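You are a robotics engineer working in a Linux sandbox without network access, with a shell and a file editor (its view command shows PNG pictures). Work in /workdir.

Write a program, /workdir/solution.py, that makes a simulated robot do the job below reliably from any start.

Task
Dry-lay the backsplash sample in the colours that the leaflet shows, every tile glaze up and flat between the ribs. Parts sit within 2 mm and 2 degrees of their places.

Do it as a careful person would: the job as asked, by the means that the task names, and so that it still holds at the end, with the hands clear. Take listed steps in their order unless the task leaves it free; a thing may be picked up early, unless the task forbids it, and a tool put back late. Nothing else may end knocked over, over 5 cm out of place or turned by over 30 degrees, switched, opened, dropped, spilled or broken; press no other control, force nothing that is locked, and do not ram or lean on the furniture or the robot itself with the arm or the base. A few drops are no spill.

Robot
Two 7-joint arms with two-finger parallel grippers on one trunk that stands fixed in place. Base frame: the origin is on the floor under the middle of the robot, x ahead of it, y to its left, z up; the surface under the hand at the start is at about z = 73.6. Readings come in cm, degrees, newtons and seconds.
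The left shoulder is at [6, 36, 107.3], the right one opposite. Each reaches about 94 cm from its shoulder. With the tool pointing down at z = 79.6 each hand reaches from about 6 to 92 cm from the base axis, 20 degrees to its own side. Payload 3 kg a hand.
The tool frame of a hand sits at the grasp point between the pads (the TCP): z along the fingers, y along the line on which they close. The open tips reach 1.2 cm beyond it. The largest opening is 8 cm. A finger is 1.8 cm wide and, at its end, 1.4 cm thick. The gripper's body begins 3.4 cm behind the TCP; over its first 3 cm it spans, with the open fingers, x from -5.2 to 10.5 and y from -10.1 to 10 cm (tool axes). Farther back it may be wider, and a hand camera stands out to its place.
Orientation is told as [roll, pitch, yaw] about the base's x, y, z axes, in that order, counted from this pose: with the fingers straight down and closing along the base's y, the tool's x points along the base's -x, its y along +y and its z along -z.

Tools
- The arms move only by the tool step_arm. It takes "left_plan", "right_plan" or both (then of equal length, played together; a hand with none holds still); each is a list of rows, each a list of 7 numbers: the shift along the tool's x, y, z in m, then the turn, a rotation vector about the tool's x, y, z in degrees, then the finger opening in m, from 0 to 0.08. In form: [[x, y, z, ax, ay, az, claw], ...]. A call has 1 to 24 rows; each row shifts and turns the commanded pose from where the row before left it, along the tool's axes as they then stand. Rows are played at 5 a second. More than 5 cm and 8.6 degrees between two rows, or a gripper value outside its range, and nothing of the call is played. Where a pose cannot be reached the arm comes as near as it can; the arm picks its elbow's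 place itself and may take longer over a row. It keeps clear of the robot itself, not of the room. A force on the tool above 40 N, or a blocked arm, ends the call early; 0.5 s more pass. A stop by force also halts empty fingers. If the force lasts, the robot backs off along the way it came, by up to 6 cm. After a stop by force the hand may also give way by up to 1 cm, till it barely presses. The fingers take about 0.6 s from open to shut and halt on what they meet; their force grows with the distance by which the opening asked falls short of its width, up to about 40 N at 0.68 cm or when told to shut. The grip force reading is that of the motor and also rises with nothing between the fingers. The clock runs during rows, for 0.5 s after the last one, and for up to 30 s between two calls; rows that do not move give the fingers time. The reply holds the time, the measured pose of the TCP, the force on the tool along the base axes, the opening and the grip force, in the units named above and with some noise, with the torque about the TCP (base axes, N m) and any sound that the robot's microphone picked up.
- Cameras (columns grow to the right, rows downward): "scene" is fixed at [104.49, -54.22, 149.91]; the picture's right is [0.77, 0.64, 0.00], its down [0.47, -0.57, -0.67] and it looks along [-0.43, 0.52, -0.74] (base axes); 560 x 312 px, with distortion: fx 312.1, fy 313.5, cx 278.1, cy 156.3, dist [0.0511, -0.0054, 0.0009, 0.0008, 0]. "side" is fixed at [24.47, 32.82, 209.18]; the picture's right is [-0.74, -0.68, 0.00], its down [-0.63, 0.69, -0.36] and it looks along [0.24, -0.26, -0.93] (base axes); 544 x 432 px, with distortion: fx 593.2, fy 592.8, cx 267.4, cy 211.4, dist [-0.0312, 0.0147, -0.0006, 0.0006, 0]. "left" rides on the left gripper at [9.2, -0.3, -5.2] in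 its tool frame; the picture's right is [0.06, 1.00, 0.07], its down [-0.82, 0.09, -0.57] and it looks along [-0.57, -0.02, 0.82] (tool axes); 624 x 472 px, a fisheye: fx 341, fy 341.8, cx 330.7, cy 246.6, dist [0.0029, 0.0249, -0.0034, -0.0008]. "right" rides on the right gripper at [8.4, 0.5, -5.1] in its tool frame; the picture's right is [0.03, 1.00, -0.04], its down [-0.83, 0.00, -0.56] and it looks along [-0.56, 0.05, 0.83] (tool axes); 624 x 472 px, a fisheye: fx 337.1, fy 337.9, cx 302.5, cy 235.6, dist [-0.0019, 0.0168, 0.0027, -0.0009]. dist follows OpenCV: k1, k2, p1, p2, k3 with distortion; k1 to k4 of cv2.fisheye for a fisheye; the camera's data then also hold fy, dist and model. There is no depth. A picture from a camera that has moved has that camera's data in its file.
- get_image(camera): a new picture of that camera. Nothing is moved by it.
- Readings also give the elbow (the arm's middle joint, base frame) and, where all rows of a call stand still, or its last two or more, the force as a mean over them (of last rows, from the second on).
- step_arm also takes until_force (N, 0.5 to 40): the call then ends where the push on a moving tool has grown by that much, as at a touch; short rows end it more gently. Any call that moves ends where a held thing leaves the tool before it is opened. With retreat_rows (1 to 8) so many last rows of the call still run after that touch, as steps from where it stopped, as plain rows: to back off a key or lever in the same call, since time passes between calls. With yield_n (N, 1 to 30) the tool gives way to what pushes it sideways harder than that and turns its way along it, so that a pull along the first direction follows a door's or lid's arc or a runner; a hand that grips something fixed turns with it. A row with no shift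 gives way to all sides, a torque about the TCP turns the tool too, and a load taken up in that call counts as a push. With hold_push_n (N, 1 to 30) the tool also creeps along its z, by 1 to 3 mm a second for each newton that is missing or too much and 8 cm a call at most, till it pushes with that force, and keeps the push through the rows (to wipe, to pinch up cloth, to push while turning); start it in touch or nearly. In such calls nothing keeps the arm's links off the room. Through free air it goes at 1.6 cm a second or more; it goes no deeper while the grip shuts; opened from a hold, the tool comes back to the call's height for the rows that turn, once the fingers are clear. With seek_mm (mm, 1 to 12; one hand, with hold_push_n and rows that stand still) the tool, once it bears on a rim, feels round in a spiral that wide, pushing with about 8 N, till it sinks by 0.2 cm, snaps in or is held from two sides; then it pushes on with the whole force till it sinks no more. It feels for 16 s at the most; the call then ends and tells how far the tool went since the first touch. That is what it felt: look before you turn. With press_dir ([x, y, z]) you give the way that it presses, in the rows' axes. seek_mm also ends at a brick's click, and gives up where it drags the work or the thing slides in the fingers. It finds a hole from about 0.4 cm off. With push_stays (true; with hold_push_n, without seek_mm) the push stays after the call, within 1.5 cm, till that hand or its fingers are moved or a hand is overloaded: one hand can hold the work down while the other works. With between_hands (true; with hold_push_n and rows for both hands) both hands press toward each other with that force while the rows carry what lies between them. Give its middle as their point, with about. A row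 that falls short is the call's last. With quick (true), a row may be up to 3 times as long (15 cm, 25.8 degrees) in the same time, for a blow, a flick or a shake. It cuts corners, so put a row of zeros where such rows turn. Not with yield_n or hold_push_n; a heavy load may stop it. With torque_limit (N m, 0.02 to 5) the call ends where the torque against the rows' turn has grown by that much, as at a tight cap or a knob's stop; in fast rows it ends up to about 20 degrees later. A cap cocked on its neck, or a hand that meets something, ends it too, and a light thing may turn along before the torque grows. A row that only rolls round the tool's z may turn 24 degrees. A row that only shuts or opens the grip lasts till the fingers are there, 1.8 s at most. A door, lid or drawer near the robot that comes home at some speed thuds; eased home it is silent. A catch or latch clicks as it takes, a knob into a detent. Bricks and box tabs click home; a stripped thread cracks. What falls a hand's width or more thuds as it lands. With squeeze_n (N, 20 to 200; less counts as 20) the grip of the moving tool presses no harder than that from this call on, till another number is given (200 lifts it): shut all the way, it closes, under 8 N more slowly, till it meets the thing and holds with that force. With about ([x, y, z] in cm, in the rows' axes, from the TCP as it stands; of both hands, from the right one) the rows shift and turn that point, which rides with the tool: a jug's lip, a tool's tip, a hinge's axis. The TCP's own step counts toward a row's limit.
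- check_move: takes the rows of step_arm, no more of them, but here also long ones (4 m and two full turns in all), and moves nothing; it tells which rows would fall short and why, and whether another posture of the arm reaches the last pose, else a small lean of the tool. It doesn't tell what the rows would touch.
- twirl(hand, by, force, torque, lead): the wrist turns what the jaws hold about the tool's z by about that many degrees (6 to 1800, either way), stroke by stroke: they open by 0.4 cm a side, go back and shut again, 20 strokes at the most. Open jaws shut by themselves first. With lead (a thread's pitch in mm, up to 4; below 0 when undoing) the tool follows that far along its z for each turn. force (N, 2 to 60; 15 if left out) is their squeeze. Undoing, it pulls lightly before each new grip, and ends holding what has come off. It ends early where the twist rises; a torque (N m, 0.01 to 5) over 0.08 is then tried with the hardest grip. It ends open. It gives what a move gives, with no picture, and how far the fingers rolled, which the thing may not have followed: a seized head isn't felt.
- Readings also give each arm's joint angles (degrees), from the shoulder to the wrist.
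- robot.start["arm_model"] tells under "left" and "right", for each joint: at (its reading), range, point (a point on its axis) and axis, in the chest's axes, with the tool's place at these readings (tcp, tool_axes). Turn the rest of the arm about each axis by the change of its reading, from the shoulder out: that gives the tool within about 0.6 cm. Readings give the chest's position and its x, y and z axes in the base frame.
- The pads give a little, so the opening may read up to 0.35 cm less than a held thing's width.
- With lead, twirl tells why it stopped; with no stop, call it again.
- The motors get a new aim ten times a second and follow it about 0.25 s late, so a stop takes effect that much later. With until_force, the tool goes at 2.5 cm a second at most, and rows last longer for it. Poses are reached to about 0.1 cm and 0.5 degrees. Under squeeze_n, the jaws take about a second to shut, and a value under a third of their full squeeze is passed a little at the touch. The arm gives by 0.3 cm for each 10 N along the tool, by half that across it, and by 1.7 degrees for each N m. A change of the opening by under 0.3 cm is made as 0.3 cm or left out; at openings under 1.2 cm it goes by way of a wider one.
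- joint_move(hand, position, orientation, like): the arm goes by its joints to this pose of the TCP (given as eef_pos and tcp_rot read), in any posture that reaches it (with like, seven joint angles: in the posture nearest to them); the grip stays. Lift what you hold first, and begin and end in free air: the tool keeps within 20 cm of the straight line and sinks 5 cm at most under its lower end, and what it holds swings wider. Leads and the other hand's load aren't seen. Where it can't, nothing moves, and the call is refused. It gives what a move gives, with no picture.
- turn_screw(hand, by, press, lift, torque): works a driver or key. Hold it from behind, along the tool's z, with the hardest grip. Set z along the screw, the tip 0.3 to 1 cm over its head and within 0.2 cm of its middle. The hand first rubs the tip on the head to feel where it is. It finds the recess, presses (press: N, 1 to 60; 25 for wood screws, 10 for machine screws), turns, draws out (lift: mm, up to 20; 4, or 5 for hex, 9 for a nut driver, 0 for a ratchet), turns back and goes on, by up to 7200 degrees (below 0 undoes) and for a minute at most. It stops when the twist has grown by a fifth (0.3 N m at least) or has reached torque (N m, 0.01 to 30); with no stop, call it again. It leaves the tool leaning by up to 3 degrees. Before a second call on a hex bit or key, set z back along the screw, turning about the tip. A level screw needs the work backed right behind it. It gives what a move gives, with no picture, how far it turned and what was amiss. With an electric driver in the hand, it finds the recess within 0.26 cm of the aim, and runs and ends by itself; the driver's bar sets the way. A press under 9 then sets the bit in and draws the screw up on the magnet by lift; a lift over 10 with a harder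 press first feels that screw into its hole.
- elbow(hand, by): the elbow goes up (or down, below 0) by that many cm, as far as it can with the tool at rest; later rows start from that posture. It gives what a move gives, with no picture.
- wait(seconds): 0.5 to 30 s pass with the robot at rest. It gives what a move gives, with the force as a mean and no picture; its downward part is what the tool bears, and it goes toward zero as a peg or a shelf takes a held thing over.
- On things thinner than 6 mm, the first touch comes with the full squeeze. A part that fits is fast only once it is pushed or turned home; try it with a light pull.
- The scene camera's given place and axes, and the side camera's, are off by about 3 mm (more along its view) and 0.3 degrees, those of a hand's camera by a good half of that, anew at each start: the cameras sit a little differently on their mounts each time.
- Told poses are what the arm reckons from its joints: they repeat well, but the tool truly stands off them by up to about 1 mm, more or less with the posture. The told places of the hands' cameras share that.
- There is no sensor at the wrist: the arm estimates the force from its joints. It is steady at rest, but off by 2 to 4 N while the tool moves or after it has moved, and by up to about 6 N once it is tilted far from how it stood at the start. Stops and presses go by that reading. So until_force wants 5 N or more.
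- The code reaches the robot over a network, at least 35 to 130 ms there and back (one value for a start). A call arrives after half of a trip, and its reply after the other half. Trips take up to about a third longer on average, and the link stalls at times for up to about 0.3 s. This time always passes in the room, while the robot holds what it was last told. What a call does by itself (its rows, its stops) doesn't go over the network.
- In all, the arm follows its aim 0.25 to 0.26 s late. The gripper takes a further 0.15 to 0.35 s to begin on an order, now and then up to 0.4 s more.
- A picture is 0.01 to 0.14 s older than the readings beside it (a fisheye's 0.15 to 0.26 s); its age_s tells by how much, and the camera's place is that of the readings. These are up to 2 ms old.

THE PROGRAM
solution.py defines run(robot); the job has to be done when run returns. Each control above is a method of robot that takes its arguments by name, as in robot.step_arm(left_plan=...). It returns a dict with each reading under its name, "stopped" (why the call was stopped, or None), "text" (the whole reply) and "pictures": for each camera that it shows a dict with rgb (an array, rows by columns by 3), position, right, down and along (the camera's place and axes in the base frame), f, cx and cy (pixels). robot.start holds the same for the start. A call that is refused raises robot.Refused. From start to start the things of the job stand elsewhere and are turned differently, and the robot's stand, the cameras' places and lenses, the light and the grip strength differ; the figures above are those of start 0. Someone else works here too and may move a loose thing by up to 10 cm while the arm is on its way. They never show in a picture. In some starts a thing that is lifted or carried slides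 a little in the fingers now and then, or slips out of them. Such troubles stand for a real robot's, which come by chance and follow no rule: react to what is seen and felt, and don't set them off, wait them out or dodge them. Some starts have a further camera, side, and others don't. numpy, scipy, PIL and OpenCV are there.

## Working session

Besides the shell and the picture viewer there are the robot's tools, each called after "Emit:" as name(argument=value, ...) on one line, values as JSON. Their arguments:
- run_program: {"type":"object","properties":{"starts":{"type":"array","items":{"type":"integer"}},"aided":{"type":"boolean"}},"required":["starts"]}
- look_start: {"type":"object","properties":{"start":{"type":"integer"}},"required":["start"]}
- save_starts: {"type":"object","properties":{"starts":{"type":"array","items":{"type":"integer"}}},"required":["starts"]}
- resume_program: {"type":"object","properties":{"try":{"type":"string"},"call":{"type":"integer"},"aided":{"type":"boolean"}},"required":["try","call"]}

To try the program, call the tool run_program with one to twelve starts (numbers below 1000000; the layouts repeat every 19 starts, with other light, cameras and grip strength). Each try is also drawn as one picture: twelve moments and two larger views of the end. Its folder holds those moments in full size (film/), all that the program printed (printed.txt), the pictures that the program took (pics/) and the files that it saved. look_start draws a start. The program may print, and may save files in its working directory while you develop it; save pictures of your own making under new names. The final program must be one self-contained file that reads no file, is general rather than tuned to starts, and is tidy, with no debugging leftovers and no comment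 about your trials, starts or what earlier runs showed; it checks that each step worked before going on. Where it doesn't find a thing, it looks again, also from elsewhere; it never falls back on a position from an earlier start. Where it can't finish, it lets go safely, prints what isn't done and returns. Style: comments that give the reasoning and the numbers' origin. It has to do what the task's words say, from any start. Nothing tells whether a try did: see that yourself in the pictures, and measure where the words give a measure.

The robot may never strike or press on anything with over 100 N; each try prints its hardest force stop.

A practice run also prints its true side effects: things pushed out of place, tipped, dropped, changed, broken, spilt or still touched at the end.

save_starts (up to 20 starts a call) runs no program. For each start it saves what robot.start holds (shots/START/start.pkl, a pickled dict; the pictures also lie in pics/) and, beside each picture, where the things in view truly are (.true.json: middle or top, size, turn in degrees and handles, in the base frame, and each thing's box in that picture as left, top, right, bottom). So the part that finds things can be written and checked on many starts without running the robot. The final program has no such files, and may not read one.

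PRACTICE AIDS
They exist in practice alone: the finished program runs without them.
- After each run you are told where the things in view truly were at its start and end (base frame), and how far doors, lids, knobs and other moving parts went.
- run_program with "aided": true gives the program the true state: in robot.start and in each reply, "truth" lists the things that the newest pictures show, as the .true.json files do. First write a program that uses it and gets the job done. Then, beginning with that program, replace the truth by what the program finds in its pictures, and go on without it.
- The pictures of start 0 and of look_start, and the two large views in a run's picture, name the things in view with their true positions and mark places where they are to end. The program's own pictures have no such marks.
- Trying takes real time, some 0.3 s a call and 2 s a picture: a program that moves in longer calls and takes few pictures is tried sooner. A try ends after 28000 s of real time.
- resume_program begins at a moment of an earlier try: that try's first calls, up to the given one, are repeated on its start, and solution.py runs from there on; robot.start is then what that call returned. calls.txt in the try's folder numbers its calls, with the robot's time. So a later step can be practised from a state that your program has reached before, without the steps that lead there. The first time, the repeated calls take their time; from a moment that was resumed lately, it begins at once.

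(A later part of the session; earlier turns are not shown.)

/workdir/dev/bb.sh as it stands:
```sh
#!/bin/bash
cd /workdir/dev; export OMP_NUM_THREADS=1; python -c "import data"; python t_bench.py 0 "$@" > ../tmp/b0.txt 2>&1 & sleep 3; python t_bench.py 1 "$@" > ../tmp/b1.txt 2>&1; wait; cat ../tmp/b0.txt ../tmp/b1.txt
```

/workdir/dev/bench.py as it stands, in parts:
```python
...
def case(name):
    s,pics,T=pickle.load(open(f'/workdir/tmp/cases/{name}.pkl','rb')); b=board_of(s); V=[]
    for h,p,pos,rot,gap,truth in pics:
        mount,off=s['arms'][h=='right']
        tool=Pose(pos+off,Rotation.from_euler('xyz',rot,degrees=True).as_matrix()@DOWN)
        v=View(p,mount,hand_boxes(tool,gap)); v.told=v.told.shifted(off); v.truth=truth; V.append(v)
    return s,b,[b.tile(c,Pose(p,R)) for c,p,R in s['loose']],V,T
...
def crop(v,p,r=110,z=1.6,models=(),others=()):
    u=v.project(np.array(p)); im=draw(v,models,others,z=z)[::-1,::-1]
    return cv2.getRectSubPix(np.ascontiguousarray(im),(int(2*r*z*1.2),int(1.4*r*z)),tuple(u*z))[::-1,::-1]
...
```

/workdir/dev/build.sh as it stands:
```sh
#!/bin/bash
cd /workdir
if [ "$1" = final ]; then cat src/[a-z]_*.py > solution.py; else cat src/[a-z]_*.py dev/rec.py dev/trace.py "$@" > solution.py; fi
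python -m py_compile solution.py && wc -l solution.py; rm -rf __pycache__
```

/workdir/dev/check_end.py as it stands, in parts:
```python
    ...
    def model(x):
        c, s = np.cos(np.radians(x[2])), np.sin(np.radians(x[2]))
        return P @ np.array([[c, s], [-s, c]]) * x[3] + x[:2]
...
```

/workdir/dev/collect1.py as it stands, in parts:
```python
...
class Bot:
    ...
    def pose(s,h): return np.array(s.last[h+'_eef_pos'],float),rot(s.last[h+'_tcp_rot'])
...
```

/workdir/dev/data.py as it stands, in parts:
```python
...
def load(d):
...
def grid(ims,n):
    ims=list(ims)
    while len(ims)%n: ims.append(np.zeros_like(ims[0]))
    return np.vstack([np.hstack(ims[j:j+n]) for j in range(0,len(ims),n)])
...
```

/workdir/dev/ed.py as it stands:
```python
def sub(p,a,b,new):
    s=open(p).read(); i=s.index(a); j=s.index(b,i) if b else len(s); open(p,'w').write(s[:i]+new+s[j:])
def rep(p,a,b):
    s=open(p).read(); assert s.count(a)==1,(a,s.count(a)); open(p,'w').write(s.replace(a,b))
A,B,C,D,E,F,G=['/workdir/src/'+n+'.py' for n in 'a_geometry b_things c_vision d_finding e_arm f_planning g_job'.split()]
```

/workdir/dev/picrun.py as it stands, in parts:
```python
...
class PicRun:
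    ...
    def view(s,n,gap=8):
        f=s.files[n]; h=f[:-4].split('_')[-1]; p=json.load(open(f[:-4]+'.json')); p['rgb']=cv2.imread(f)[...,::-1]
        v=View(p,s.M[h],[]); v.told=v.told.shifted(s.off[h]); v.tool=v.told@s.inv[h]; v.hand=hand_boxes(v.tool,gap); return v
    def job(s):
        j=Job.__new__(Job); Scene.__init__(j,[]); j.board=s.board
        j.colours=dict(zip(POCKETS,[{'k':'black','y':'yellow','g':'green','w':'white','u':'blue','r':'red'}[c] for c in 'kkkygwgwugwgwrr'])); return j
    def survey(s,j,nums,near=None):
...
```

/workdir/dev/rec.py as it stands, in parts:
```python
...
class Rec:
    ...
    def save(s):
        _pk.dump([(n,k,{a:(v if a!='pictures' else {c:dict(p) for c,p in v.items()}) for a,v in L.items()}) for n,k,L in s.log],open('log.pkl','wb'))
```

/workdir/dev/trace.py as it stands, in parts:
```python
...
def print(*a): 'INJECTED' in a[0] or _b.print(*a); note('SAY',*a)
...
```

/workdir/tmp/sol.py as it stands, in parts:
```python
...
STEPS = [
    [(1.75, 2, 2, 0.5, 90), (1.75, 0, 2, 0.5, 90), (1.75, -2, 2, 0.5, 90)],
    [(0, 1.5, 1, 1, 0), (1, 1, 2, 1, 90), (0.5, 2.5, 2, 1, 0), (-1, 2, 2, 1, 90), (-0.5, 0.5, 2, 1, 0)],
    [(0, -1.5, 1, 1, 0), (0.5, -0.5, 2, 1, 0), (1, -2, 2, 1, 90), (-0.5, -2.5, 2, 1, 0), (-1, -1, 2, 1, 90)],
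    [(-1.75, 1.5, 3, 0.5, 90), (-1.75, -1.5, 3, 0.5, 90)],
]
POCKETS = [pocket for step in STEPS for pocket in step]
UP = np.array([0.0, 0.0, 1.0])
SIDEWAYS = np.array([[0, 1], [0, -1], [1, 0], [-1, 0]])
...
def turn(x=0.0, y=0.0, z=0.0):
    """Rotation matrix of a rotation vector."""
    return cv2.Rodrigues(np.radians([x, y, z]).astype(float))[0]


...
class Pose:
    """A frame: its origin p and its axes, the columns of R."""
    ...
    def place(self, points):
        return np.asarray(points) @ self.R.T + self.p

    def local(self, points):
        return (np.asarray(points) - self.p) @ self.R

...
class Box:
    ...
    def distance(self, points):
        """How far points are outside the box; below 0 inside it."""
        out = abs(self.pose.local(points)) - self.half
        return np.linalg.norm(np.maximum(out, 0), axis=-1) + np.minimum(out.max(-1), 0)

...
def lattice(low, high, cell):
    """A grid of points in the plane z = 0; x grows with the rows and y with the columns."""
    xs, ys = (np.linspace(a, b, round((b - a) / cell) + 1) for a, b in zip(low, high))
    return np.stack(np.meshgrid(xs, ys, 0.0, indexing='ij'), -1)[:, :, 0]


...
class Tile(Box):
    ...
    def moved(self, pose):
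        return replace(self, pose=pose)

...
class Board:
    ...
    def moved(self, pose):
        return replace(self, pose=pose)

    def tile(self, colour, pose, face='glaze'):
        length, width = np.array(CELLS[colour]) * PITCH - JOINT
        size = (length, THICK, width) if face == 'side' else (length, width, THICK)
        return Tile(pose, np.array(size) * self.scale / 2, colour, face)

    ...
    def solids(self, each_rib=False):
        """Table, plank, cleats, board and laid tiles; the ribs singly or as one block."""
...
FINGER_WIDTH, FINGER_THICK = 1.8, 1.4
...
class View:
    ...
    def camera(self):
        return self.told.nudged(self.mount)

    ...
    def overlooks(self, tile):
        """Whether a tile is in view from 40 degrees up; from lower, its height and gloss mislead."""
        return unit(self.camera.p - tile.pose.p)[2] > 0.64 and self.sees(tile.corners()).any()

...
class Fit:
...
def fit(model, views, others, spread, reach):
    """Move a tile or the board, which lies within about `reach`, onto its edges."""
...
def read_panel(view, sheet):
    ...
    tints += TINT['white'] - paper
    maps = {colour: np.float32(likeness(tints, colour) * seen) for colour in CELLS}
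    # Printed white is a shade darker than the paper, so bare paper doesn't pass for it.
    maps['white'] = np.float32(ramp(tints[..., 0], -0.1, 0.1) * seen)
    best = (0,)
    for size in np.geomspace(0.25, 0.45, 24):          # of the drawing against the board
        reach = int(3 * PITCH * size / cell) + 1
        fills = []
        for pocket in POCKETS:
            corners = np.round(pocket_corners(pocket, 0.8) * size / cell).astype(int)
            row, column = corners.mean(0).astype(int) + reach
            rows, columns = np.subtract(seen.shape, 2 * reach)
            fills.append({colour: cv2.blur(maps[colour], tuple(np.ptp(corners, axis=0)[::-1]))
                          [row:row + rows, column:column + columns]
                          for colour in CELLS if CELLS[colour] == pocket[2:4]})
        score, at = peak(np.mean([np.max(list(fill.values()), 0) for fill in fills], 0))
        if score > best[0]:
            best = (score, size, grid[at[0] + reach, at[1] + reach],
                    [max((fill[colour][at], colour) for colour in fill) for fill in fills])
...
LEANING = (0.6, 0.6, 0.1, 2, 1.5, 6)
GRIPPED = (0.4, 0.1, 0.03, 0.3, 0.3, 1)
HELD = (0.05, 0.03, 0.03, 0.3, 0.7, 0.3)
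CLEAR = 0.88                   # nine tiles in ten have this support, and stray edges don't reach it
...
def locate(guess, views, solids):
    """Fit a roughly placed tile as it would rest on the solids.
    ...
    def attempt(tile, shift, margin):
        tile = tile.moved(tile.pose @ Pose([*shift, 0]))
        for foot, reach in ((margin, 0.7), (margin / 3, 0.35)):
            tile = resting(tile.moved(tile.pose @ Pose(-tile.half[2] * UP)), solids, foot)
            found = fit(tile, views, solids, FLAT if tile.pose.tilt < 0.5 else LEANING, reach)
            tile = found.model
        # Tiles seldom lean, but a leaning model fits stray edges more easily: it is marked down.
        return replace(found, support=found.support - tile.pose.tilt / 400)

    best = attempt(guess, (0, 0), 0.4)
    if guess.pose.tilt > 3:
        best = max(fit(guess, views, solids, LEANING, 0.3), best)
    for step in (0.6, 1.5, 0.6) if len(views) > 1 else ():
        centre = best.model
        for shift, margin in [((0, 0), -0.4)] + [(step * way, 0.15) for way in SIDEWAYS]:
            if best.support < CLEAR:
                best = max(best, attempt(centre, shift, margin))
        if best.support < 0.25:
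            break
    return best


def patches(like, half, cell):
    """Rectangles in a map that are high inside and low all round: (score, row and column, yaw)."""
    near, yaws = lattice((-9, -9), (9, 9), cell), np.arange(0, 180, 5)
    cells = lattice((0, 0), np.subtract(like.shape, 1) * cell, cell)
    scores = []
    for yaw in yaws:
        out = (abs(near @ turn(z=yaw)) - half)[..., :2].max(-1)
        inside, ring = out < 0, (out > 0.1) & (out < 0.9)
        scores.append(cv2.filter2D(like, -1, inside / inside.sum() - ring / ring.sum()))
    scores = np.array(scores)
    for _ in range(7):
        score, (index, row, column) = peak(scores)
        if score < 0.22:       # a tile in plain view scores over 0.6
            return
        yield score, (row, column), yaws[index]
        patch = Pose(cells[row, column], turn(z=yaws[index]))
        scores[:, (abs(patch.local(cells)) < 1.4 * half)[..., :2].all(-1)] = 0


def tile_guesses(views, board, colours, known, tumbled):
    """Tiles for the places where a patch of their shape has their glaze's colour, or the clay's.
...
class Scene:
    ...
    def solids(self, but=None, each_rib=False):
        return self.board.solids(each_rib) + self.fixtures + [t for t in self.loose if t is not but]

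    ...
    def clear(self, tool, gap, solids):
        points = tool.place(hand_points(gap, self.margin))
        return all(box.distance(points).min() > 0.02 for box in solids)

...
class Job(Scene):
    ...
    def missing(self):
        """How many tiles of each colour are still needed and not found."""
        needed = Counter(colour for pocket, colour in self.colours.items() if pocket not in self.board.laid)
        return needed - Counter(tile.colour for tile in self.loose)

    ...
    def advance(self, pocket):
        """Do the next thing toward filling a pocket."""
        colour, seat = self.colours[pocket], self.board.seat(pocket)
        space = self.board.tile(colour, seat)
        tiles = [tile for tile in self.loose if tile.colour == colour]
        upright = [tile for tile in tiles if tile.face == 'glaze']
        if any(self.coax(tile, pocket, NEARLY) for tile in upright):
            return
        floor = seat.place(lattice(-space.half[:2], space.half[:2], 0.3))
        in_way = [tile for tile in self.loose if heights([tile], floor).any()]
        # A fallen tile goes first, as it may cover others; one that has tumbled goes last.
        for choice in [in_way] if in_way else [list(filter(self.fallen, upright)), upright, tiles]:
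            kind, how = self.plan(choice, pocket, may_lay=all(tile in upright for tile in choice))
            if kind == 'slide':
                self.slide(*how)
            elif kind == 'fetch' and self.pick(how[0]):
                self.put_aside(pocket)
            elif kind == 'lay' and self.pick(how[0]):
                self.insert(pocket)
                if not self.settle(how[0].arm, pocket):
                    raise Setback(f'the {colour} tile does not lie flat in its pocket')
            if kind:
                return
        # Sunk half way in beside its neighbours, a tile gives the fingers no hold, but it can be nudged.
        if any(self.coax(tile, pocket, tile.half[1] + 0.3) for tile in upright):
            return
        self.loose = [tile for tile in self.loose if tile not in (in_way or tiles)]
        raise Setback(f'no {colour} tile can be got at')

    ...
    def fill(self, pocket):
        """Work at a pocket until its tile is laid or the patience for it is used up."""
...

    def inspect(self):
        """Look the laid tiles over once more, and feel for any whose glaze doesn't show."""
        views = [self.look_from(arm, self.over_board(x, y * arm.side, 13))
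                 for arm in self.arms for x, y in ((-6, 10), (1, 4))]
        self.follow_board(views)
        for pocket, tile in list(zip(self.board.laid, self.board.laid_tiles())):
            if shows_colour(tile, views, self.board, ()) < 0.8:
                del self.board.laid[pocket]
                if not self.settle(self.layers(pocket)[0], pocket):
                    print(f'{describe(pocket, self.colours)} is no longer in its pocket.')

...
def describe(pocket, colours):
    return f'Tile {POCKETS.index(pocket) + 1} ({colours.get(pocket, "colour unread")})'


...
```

```bash
cd /workdir/dev && nproc && time ./bb.sh > ../tmp/bench_before.txt; grep -c . ../tmp/bench_before.txt; grep -E "FALSE|MISSED| of " ../tmp/bench_before.txt
```

```text
2
40
010_start14_1051 FALSE black side [ 15.19 -12.25  -0.11] t0
019_start18_0386 4 MISSED green oblong tile [-5.68 20.79 -0.68] -177.0 0 [1, 1, 1, 0]
019_start18_0650 FALSE white glaze [-3.52 21.9  -0.62] t0
020_start48_0366 FALSE white glaze [ -6.63 -19.71   0.52] t0
180 of 188 time 468 [0.8  0.89 0.98]
010_start14_0546 FALSE black side [ 15.15 -12.29  -0.11] t0
010_start14_0988 FALSE black side [ 15.12 -12.22  -0.11] t0
018_start6_0139 2 MISSED black border tile [15.14  0.42 -0.68] -62.0 0 [1, 0]
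019_start18_0561 FALSE green glaze [4.1  4.62 1.71] t0
020_start48_0614 4 MISSED green oblong tile [ 2.44 18.23 -0.18] 179.0 13 [1, 1, 1, 1]
020_start51_0550 2 MISSED green oblong tile [ -6.85 -29.89  -0.6 ] 171.0 0 [1, 1]
177 of 189 time 489 [0.76 0.88 0.98]
real	8m13.505s
user	15m33.927s
sys	0m12.218s
```

```bash
cd /workdir/dev && python - <<'EOF'
from ed import *
rep(D,"GRIPPED = (0.4,","FREE = (0.6, 0.6, 0.6, 12, 12, 6)\nGRIPPED = (0.4,")
sub(D,"    best = attempt(guess, (0, 0), 0.4)\n","def patches(",'''    best = attempt(guess, (0, 0), 0.4)
    if guess.pose.tilt > 3:
        best = max(fit(guess, views, solids, LEANING, 0.3), best)
    if len(views) < 2:
        return best
    for step in (0.6, 1.5, 0.6):
        centre = best.model
        for shift, margin in [((0, 0), -0.4)] + [(step * way, 0.15) for way in SIDEWAYS]:
            if best.support < CLEAR:
                best = max(best, attempt(centre, shift, margin))
        if best.support < 0.25:
            break
    # A tile that is wedged between others, or lies under one, doesn't rest on top of the solids.
    # A fit that is free in every way finds it, but only counts if it is clear.
    for way in SIDEWAYS:
        if best.support < 0.8:
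            found = fit(guess.moved(guess.pose @ Pose(R=turn(*15 * way))), views, solids, FREE, 0.8)
            best = found if found.support > CLEAR else best
    return best


''')
rep(G,'''        # A fallen tile goes first, as it may cover others; one that has tumbled goes last.
        for choice in [in_way] if in_way else [list(filter(self.fallen, upright)), upright, tiles]:
''','''        beside = [other for other in self.loose if other not in tiles
                  and any(other.distance(tile.pose.p) < tile.half[0] + FINGER_THICK for tile in tiles)]
        # A fallen tile goes first, as it may cover others, and one that has tumbled goes last.
        # If none can be got at, those that hem them in are put aside.
        for choice in [in_way] if in_way else [list(filter(self.fallen, upright)), upright, tiles, beside]:
''')
rep(G,'''                for pocket in POCKETS:
                    self.fill(pocket)
''','''                for step in STEPS:
                    self.do_step(step)
''')
rep(G,'''    def inspect(self):
''','''    def do_step(self, pockets):
        """Do one step of the leaflet.  A tile that fails gets another turn once the others are laid."""
        for pocket in 2 * pockets:
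            self.fill(pocket)
        for pocket in pockets:
            if pocket not in self.board.laid:
                print(f'{describe(pocket, self.colours)} is not laid in its step of the leaflet.')

    def inspect(self):
''')
EOF
cat > x108d.py <<'EOF'
from picrun import *
import time
R=PicRun('022_start108',66.2,-4.2,77.03,-5.4,1.02); j=R.job()
_,_,j.board,L0=pickle.load(open('/workdir/tmp/x108.pkl','rb'))
ts=j.take_stock
def take(views,before):
    t0=time.time(); ts(views,before); print('  ',len(views),'views %.0fs'%(time.time()-t0),[(t.colour,t.face,t.pose.p.round(2).tolist(),round(t.pose.tilt,1)) for t in j.loose if t not in before],'gone',[(t.colour,t.pose.p.round(1).tolist()) for t in before if t not in j.loose],'missing',dict(j.missing()))
j.take_stock=take
N=[277,279,281,283,286,288,290,292,295,299]
for k in(0,2,4,6):
    j.loose=list(L0); print('from',N[k]); R.survey(j,N[k:],np.array([70,20,78.]))
L1=[t for t in j.loose if min(np.linalg.norm(t.pose.p[:2]-q) for q in([75.7,16.4],[63.3,26.5]))>2]; j.board.laid.update({POCKETS[4]:'green',POCKETS[5]:'white'})
g=min(L1,key=lambda t:np.linalg.norm(t.pose.p[:2]-[63.7,18.5])); j.loose=L1
for ns in([390],[390,392]):
    f=locate(g,[R.view(n) for n in ns],j.solids(but=g,each_rib=True)); print(ns,f.model.pose.p,'tilt %.1f sup %.2f'%(f.model.pose.tilt,f.support))
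for drop in(['green'],['green','yellow']):
    j.loose=[t for t in L1 if t is not g and not(t.colour=='yellow' and 'yellow' in drop)]; print('without',drop); R.survey(j,[394,396,398,400,403,405],np.array([63,18,78.]))
EOF
OMP_NUM_THREADS=1 python x108d.py; (./bb.sh > ../tmp/bench_after.txt 2>&1 &) ; sleep 530; cat ../tmp/b0.txt ../tmp/b1.txt | grep -E "FALSE|MISSED| of "
```

```text
left 0.98 [66.26 -4.17 77.03] 1.022062025191854 [ 0.13 -0.05 -0.36 -0.09  0.08  0.06]
right 0.95 [66.22 -4.18 77.03] 1.0216300716749105 [ 0.09  0.23 -0.11  0.16  0.1  -0.33]
from 277
   2 views 1s [('yellow', 'glaze', [69.37, 20.63, 77.64], np.float64(20.6))] gone [('yellow', [71.6, 31.9, 76.4])] missing {}
from 281
   2 views 1s [('yellow', 'glaze', [69.36, 20.6, 77.59], np.float64(20.2))] gone [('yellow', [71.6, 31.9, 76.4])] missing {}
from 286
   2 views 2s [('yellow', 'glaze', [69.34, 20.65, 77.66], np.float64(21.4))] gone [('yellow', [71.6, 31.9, 76.4])] missing {}
from 290
   2 views 1s [] gone [('yellow', [71.6, 31.9, 76.4])] missing {'yellow': 1}
   4 views 2s [('yellow', 'glaze', [69.31, 20.65, 77.56], np.float64(5.7))] gone [('yellow', [71.6, 31.9, 76.4])] missing {}
[390] [63.64 18.84 77.89] tilt 19.3 sup 0.42
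[390, 392] [63.8  18.5  76.37] tilt 0.2 sup 1.00
without ['green']
   2 views 2s [('green', 'glaze', [63.76, 18.45, 76.37], np.float64(1.7))] gone [] missing {}
without ['green', 'yellow']
   2 views 1s [('yellow', 'glaze', [70.54, 20.29, 77.08], np.float64(18.5)), ('green', 'glaze', [63.76, 18.44, 76.37], np.float64(0.1))] gone [] missing {}
010_start14_0939 FALSE black side [ 15.05 -12.8   -1.7 ] t23
010_start14_1051 FALSE black side [ 15.19 -12.25  -0.11] t0
019_start18_0386 4 MISSED green oblong tile [-5.68 20.79 -0.68] -177.0 0 [1, 1, 1, 0]
019_start18_0650 FALSE white glaze [-3.52 21.9  -0.62] t0
179 of 188 time 468 [0.8  0.89 0.98]
010_start14_0546 FALSE black side [ 15.15 -12.29  -0.11] t0
010_start14_0988 FALSE black side [ 15.12 -12.22  -0.11] t0
018_start6_0139 2 MISSED black border tile [15.14  0.42 -0.68] -62.0 0 [1, 0]
019_start18_0561 FALSE green glaze [4.1  4.62 1.71] t0
020_start51_0550 2 MISSED green oblong tile [ -6.85 -29.89  -0.6 ] 171.0 0 [1, 1]
178 of 189 time 505 [0.73 0.88 0.98]
```

```bash
cd /workdir/dev && diff ../tmp/bench_before.txt ../tmp/bench_after.txt; cat > x108e.py <<'EOF'
from picrun import *
R=PicRun('022_start108',66.2,-4.2,77.03,-5.4,1.02); j=R.job()
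_,_,j.board,j.loose=pickle.load(open('/workdir/tmp/x108.pkl','rb'))
known=[t for t in j.loose if t.colour!='yellow']
for ns in([290,292],[290,292,295,299],[277,279,281,283],[277,279,281,283,286,288,290,292,295,299]):
    V=[R.view(n) for n in ns]
    for g in tile_guesses(V,j.board,['yellow'],known,False):
        close=sorted((v for v in V if v.overlooks(g)),key=lambda v:g.distance(v.camera.p))[:3]
        f=locate(g,close,j.board.solids(True)+known)
        F=[fit(g.moved(g.pose@Pose(R=turn(*15*w))),close,known,FREE,.8) for w in SIDEWAYS]
        print(ns,len(close),g.pose.p,'->',f.model.pose.p,'%.0f %.2f'%(f.model.pose.tilt,f.support),[(round(q.support,2),round(q.model.pose.tilt)) for q in F])
s,b,loose,V,T=case('010_start14_0939')
print([(q['name'],b.pose.local(q['centre']).round(1).tolist(),q['tilt']) for v in V[:2] for q in v.truth if 'border' in q['name']]); print([(t.colour,b.pose.local(t.pose.p).round(1).tolist()) for t in loose if t.half[1]<2])
save('x.png',grid([crop(v,b.pose.place([15.1,-12.5,-.5]),r=80,z=2) for v in V],4))
EOF
OMP_NUM_THREADS=1 python x108e.py
```

```text
1a2
> 010_start14_0939 FALSE black side [ 15.05 -12.8   -1.7 ] t23
14c15
< 020_start48_0366 FALSE white glaze [ -6.63 -19.71   0.52] t0
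---
> 019_start9_0815 2 red glaze err 0.17 tilt 9/0 sup 0.92 yaw 88/88
16c17
< 180 of 188 time 468 [0.8  0.89 0.98]
---
> 179 of 188 time 468 [0.8  0.89 0.98]
26d26
< 018_start15_0679 2 green glaze err 0.28 tilt 0/4 sup 0.82 yaw 0/1
38c38
< 020_start48_0614 4 MISSED green oblong tile [ 2.44 18.23 -0.18] 179.0 13 [1, 1, 1, 1]
---
> 020_start39_0755 2 red glaze err 0.11 tilt 6/0 sup 0.73 yaw 97/98
40c40
< 177 of 189 time 489 [0.76 0.88 0.98]
---
> 178 of 189 time 505 [0.73 0.88 0.98]
left 0.98 [66.26 -4.17 77.03] 1.022062025191854 [ 0.13 -0.05 -0.36 -0.09  0.08  0.06]
right 0.95 [66.22 -4.18 77.03] 1.0216300716749105 [ 0.09  0.23 -0.11  0.16  0.1  -0.33]
[290, 292] 1 [69.5  20.55 76.49] -> [69.35 20.69 77.62] 4 0.94 [(np.float64(0.95), 20), (np.float64(1.0), 3), (np.float64(1.0), 5), (np.float64(0.99), 19)]
[290, 292, 295, 299] 2 [69.5  20.55 76.49] -> [69.31 20.66 77.56] 6 0.76 [(np.float64(0.83), 19), (np.float64(0.79), 13), (np.float64(0.86), 12), (np.float64(0.85), 20)]
[277, 279, 281, 283] 3 [69.8  20.52 76.44] -> [69.3  20.63 77.72] 21 0.99 [(np.float64(0.99), 21), (np.float64(0.99), 21), (np.float64(0.65), 14), (np.float64(0.99), 21)]
[277, 279, 281, 283, 286, 288, 290, 292, 295, 299] 3 [69.8  20.52 76.44] -> [69.34 20.64 77.67] 21 0.94 [(np.float64(0.94), 21), (np.float64(0.94), 21), (np.float64(0.72), 13), (np.float64(0.94), 21)]
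[('black border tile', [15.9, -12.7, -0.6], 180), ('black border tile', [9.0, 10.1, 0.6], 0), ('black border tile', [9.0, -0.1, 0.6], 0), ('red border tile', [16.8, -29.4, -0.6], 0), ('red border tile', [16.2, 29.6, -0.6], 0), ('black border tile', [15.9, -12.7, -0.6], 180), ('black border tile', [9.0, 10.1, 0.6], 0), ('black border tile', [9.0, -0.1, 0.6], 0), ('red border tile', [16.8, -29.4, -0.6], 0), ('red border tile', [16.2, 29.6, -0.6], 0)]
[('red', [16.2, 29.7, -0.6]), ('red', [16.9, -29.4, -0.7])]
```

View /workdir/tmp/x.png

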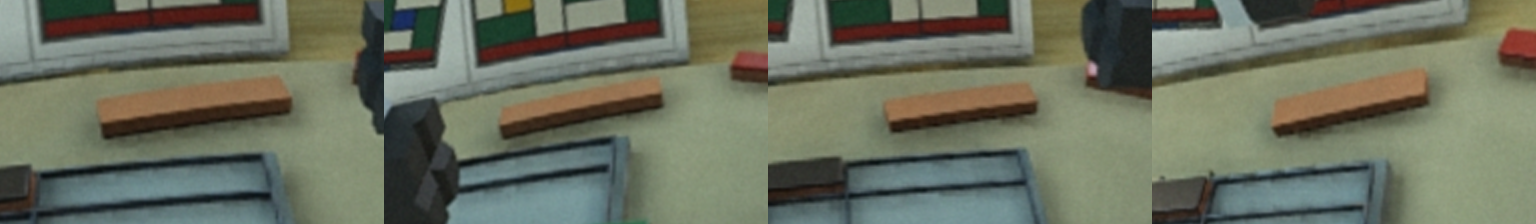

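```bash
cd /workdir/dev && python - <<'EOF'
from ed import *
sub(D,"    # A tile that is wedged between others, or lies under one","def patches(",'''    # A tile that is wedged between others, or lies under one, doesn't rest on top of the solids.
    # A fit that is free in every way finds it; it has to be clear, and to touch them without sinking in.
    for way in SIDEWAYS if best.support < CLEAR else ():
        found = fit(guess.moved(guess.pose @ Pose(R=turn(*15 * way))), views, solids, FREE, 0.8)
        foot = found.model.pose.place(lattice(-guess.half[:2], guess.half[:2], 0.2) - guess.half[2] * UP)
        gap = min(box.distance(foot).min() for box in solids)
        if found.support > max(CLEAR, best.support + 0.1) and abs(gap) < 0.25:
            settled = attempt(found.model, (0, 0), 0.15)
            return settled if settled.support > found.support - 0.1 else found
    return best


''')
EOF
OMP_NUM_THREADS=1 python x108d.py; (./bb.sh > ../tmp/bench_after.txt 2>&1 &) ; sleep 535; diff ../tmp/bench_before.txt ../tmp/bench_after.txt
```

```text
left 0.98 [66.26 -4.17 77.03] 1.022062025191854 [ 0.13 -0.05 -0.36 -0.09  0.08  0.06]
right 0.95 [66.22 -4.18 77.03] 1.0216300716749105 [ 0.09  0.23 -0.11  0.16  0.1  -0.33]
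from 277
   2 views 1s [('yellow', 'glaze', [69.37, 20.63, 77.64], np.float64(20.6))] gone [('yellow', [71.6, 31.9, 76.4])] missing {}
from 281
   2 views 1s [('yellow', 'glaze', [69.36, 20.6, 77.59], np.float64(20.2))] gone [('yellow', [71.6, 31.9, 76.4])] missing {}
from 286
   2 views 1s [('yellow', 'glaze', [69.34, 20.65, 77.66], np.float64(21.4))] gone [('yellow', [71.6, 31.9, 76.4])] missing {}
from 290
   2 views 1s [] gone [('yellow', [71.6, 31.9, 76.4])] missing {'yellow': 1}
   4 views 1s [('yellow', 'glaze', [69.31, 20.65, 77.56], np.float64(5.7))] gone [('yellow', [71.6, 31.9, 76.4])] missing {}
[390] [63.64 18.84 77.89] tilt 19.3 sup 0.42
[390, 392] [63.8  18.5  76.37] tilt 0.2 sup 1.00
without ['green']
   2 views 2s [('green', 'glaze', [63.76, 18.45, 76.37], np.float64(1.7))] gone [] missing {}
without ['green', 'yellow']
   2 views 1s [('yellow', 'glaze', [70.54, 20.29, 77.08], np.float64(18.5)), ('green', 'glaze', [63.76, 18.44, 76.37], np.float64(0.1))] gone [] missing {}
14c14
< 020_start48_0366 FALSE white glaze [ -6.63 -19.71   0.52] t0
---
> 019_start9_0815 2 red glaze err 0.17 tilt 9/0 sup 0.92 yaw 88/88
16c16
< 180 of 188 time 468 [0.8  0.89 0.98]
---
> 179 of 188 time 445 [0.8  0.89 0.98]
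18c18
< 010_start0_0076 4 black side err 0.06 tilt 0/90 sup 0.99 yaw -94/-94
---
> 010_start0_0076 4 black side err 0.13 tilt 9/90 sup 0.99 yaw 86/-94
22a23
> 017_start15_0837 2 red glaze err 0.12 tilt 8/0 sup 0.98 yaw 90/-90
25,26c26,28
< 017_start6_0206 2 black side err 0.07 tilt 0/90 sup 1.00 yaw -88/-88
< 018_start15_0679 2 green glaze err 0.28 tilt 0/4 sup 0.82 yaw 0/1
---
> 017_start6_0206 2 black side err 0.13 tilt 8/90 sup 0.98 yaw 92/-88
> 017_start6_0825 2 red glaze err 0.10 tilt 8/0 sup 0.98 yaw 100/-80
> 018_start15_0776 2 red glaze err 0.25 tilt 17/17 sup 0.65 yaw 88/-91
30a33
> 018_start6_0740 2 red glaze err 0.13 tilt 8/0 sup 1.00 yaw 98/-82
38c41
< 020_start48_0614 4 MISSED green oblong tile [ 2.44 18.23 -0.18] 179.0 13 [1, 1, 1, 1]
---
> 020_start39_0755 2 red glaze err 0.11 tilt 6/0 sup 0.73 yaw 97/98
40c43
< 177 of 189 time 489 [0.76 0.88 0.98]
---
> 173 of 189 time 452 [0.65 0.88 0.98]
```

```bash
cd /workdir/dev && python - <<'EOF'
from ed import *
sub(D,"    # A tile that is wedged between others, or lies under one","def patches(",'''    # A tile that is wedged between others, or lies under one, doesn't rest on top of the solids.
    # A fit that is free in every way finds it.  As that also gains up to 0.2 on a tile that does
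    # rest, it has to be better by more, and to touch the solids without sinking in.
    for way in SIDEWAYS if best.support < 0.75 else ():
        found = fit(guess.moved(guess.pose @ Pose(R=turn(*15 * way))), views, solids, FREE, 0.8)
        foot = found.model.pose.place(lattice(-guess.half[:2], guess.half[:2], 0.2) - guess.half[2] * UP)
        if found.support > CLEAR and abs(min(box.distance(foot).min() for box in solids)) < 0.25:
            best = max(best, attempt(found.model, (0, 0), 0.15))
            return found if found.support > best.support + 0.2 else best
    return best


''')
EOF
OMP_NUM_THREADS=1 python x108d.py | cut -c1-200; OMP_NUM_THREADS=1 python x108e.py | sed -n 3,6p | cut -c1-120; (./bb.sh > ../tmp/bench_after.txt 2>&1 &) ; sleep 500; diff ../tmp/bench_before.txt ../tmp/bench_after.txt
```

```text
left 0.98 [66.26 -4.17 77.03] 1.022062025191854 [ 0.13 -0.05 -0.36 -0.09  0.08  0.06]
right 0.95 [66.22 -4.18 77.03] 1.0216300716749105 [ 0.09  0.23 -0.11  0.16  0.1  -0.33]
from 277
   2 views 1s [('yellow', 'glaze', [69.37, 20.63, 77.64], np.float64(20.6))] gone [('yellow', [71.6, 31.9, 76.4])] missing {}
from 281
   2 views 1s [('yellow', 'glaze', [69.36, 20.6, 77.59], np.float64(20.2))] gone [('yellow', [71.6, 31.9, 76.4])] missing {}
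from 286
   2 views 1s [('yellow', 'glaze', [69.34, 20.65, 77.66], np.float64(21.4))] gone [('yellow', [71.6, 31.9, 76.4])] missing {}
from 290
   2 views 1s [] gone [('yellow', [71.6, 31.9, 76.4])] missing {'yellow': 1}
   4 views 1s [('yellow', 'glaze', [69.31, 20.65, 77.56], np.float64(5.7))] gone [('yellow', [71.6, 31.9, 76.4])] missing {}
[390] [63.64 18.84 77.89] tilt 19.3 sup 0.42
[390, 392] [63.8  18.5  76.37] tilt 0.2 sup 1.00
without ['green']
   2 views 2s [('green', 'glaze', [63.76, 18.45, 76.37], np.float64(1.7))] gone [] missing {}
without ['green', 'yellow']
   2 views 1s [('yellow', 'glaze', [70.54, 20.29, 77.08], np.float64(18.5)), ('green', 'glaze', [63.76, 18.44, 76.37], np.float64(0.1))] gone [] missing {}
[290, 292] 1 [69.5  20.55 76.49] -> [69.35 20.69 77.62] 4 0.94 [(np.float64(0.95), 20), (np.float64(1.0), 3), (np.float6
[290, 292, 295, 299] 2 [69.5  20.55 76.49] -> [69.31 20.66 77.56] 6 0.76 [(np.float64(0.83), 19), (np.float64(0.79), 13)
[277, 279, 281, 283] 3 [69.8  20.52 76.44] -> [69.3  20.63 77.72] 21 0.99 [(np.float64(0.99), 21), (np.float64(0.99), 21
[277, 279, 281, 283, 286, 288, 290, 292, 295, 299] 3 [69.8  20.52 76.44] -> [69.34 20.64 77.67] 21 0.94 [(np.float64(0.9
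16c16
< 180 of 188 time 468 [0.8  0.89 0.98]
---
> 180 of 188 time 434 [0.8  0.89 0.98]
38d37
< 020_start48_0614 4 MISSED green oblong tile [ 2.44 18.23 -0.18] 179.0 13 [1, 1, 1, 1]
40c39
< 177 of 189 time 489 [0.76 0.88 0.98]
---
> 178 of 189 time 456 [0.76 0.88 0.98]
```

```bash
cd /workdir && grep -v -E "s (step_arm|get_image|joint_move)$" runs/022_start112/calls.txt | head; cat dev/stress.py; cat dev/sum.sh; cat dev/trace.py; dev/build.sh dev/stress.py
```

```text
_ST=dict(rng=None,fresh=False,drops=Counter(),off=set(),pocket=None)
_DROPS,_OFFS=1,0.0
def _seed(s,p):
    _ST['pocket']=p
    if _ST['rng'] is None: _ST['rng']=np.random.default_rng(int(abs(s.board.pose.p.sum())*1e6)%2**31)
_wrap('fill',_seed)
_wrap('pick',None,lambda s,r,g:_ST.update(fresh=r))
_cross=Job.cross
def _cross2(s,arm,goal,opening=None):
    if s.held and s.held.arm is arm and _ST['fresh'] and _ST['drops'][_ST['pocket']]<_DROPS:
        _ST['fresh']=False; _ST['drops'][_ST['pocket']]+=1
        low=s.cruising_height(arm.aim,goal); s.lift(arm,low)
        a,e=arm.aim,goal.at_height(max(low,goal.p[2]))
        ab,eb=(p.shifted(-max(s.board.pose.local(p.p)[0]-7,0)*s.board.pose.R[:,0]) for p in(a,e))
        P=arm.way(a,ab,1)+arm.way(ab,eb,1)+arm.way(eb,e,1)
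        k=int(_ST['rng'].uniform(.1,1)*len(P))
        s.checked(arm.move(*P[:k:3],P[k],step=2,rest=0)); s.release(); raise Setback('INJECTED DROP')
    return _cross(s,arm,goal,opening)
Job.cross=_cross2
_aim=Job.aim_at
def aim_at(s,p):
    tool=_aim(s,p); r=_ST['rng']
    if p not in _ST['off']:
        _ST['off'].add(p)
        if r.random()<_OFFS:
            d=turn(z=r.uniform(0,360))[:,0]*r.uniform(.15,.35); y=r.uniform(-2,2); note('INJECT offset',d*10,'%.1f'%y)
            tool=Pose(tool.p+d,turn(z=y)@tool.R)
    return tool
Job.aim_at=aim_at
_MAXCALLS=1500
#!/bin/bash
for d in /workdir/runs/$1*; do echo "== $(basename $d) $(tail -1 $d/calls.txt) $(grep '^real' $d/detail.txt 2>/dev/null| cut -c1-50)"; 
 [ -f $d/detail.txt ] && { echo "rises: $(grep 'touch settle' $d/detail.txt | awk '{printf "%s ",$4}')"; echo "glaze: $(grep '  glaze' $d/detail.txt | awk '{printf "%s ",$3}')"; grep -n SAY $d/detail.txt | cut -c1-120; } || cat $d/printed.txt; done
import sys as _s, time as _t
_six=lambda e:' '.join('%.1f'%x for x in np.r_[e.p*10,turn_vector(e.R)])
_fit=fit
def fit(model,views,others,spread,reach):
    r=_fit(model,views,others,spread,reach); who=_s._getframe(1).f_code.co_name
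    if who not in('locate','attempt'): note('  fit',who,getattr(model,'colour','board'),_six(model.pose.inverse()@r.model.pose),'sup %.2f n %d sd'%(r.support,r.count),np.sqrt(np.diag(r.covariance))[[0,1,5]]*[10,10,1])
    return r
_loc=locate
def locate(g,views,solids):
    r=_loc(g,views,solids)
    if _s._getframe(1).f_code.co_name!='find_tiles': note('  locate',g.colour,_six(g.pose.inverse()@r.model.pose),'sup %.2f n %d'%(r.support,r.count),r.model.pose.p,'%.1f'%r.model.pose.yaw)
    return r
def _wrap(name,before=None,after=None):
    f=getattr(Job,name)
    def g(self,*a,**k):
        if before: before(self,*a)
        r=f(self,*a,**k)
        if after: after(self,r,*a)
        return r
    setattr(Job,name,g)
_T=lambda t:'%s %s y%.0f t%.0f'%(t.colour[:3]+('' if t.face=='glaze' else t.face.upper()),t.pose.p,t.pose.yaw,t.pose.tilt)
_wrap('fill',lambda s,p:note('FILL',describe(p,s.colours),p))
_wrap('survey',lambda s,*a:note(' survey',*a),lambda s,r,*a:note(' surveyed',len(s.loose),'; '.join(map(_T,s.loose))))
_wrap('touch',None,lambda s,r,arm,tool,w:note('  touch',_s._getframe(2).f_code.co_name,arm.name,'%.2f'%r))
_wrap('measure_board',None,lambda s,r,arm:note(' board',arm.name,r.pose.p,'%.2f %.4f'%(r.pose.yaw,r.scale),arm.mount))
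_wrap('read_leaflet',None,lambda s,r:note(' leaflet',''.join(c[0] for c in s.colours.values()),s.board.pose.local(s.fixtures[0].corners()[[4,6]]).ravel(),'%.1f'%s.fixtures[0].pose.tilt))
def _pl(s,r,*a):
    k,h=r
    if k=='slide': note(' plan slide',h[0].name,_T(h[1]),'lean %.0f'%h[2].tilt,h[3])
    elif k: note(' plan',k,h[0].arm.name,_T(h[0].tile),'hold',h[0].hold.p,'%.0f'%h[0].hold.tilt,'slack %.1f'%h[0].arm.slack(h[0].tile.pose@h[0].hold))
_wrap('plan',None,_pl)
def _rel(s):
    t=s.held.arm.pose@s.held.hold.inverse(); pk=min(POCKETS,key=lambda p:np.linalg.norm(s.board.seat(p).p-t.p)); note('  release',s.board.seat(pk).local(t.p)*10)
_wrap('release',_rel)
_sg=shows_colour
def shows_colour(t,*a):
    r=_sg(t,*a)
    if _s._getframe(1).f_code.co_name=='inspect': note('  glaze',t.colour,'%.2f'%r)
    return r
_STATES=[]
def _state(s,tag,*more):
    b=s.board; _STATES.append(dict(tag=tag,call=len(s.arms[0].robot.log)-1,board=(b.pose.p,b.pose.R,b.scale,dict(b.laid)),loose=[(t.colour,t.pose.p,t.pose.R) for t in s.loose],colours=dict(s.colours),fixtures=[(f.pose.p,f.pose.R,f.half) for f in s.fixtures],arms=[(a.mount.copy(),a.offset.copy()) for a in s.arms],more=more))
_wrap('survey',lambda s,*a:_state(s,'survey',*a),lambda s,r,*a:_state(s,'surveyed'))
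_wrap('advance',lambda s,p:_state(s,'advance',p))
_wrap('inspect',lambda s:_state(s,'inspect'),lambda s,r:_state(s,'inspected'))
def _truth(s,r,*a):
    T=[]
    for n,k,L in s.arms[0].robot.log[::-1]:
        if n=='get_image':
            T+=[q for q in L.get('truth',[]) if q['name'].endswith('tile') and not any(np.linalg.norm(np.subtract(q['centre'],o['centre']))<.3 for o in T)]
            a=a+(0,)
            if len(a)>2: break
    for q in T:
        c=q['name'].split()[0]; own=[t for t in s.loose+s.board.laid_tiles() if t.colour==c]
        t=min(own,key=lambda t:np.linalg.norm(t.pose.p-q['centre'])) if own else None
        e=np.linalg.norm(t.pose.p-q['centre']) if t else 99
        if e>.35 or q['tilt']>1 or (t in s.loose and t.pose.p[2]>s.board.pose.p[2]-.3): note('TRUTH',c,s.board.pose.local(q['centre']),'yaw %.0f tilt %.0f'%(q['yaw'],q['tilt']),'| err %.2f'%e,'' if e>2 else 'yaw %.0f tilt %.0f'%(t.pose.yaw,t.pose.tilt))
_wrap('survey',None,_truth)
def print(*a): 'INJECTED' in a[0] or _b.print(*a); note('SAY',*a)
_run=run
def run(robot):
    R=Rec(robot); t=_t.time()
    try: _run(R)
    finally: R.save(); _pk.dump(_STATES,open('states.pkl','wb')); note('real',_t.time()-t,'cpu',_t.process_time())
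1749 solution.py
```

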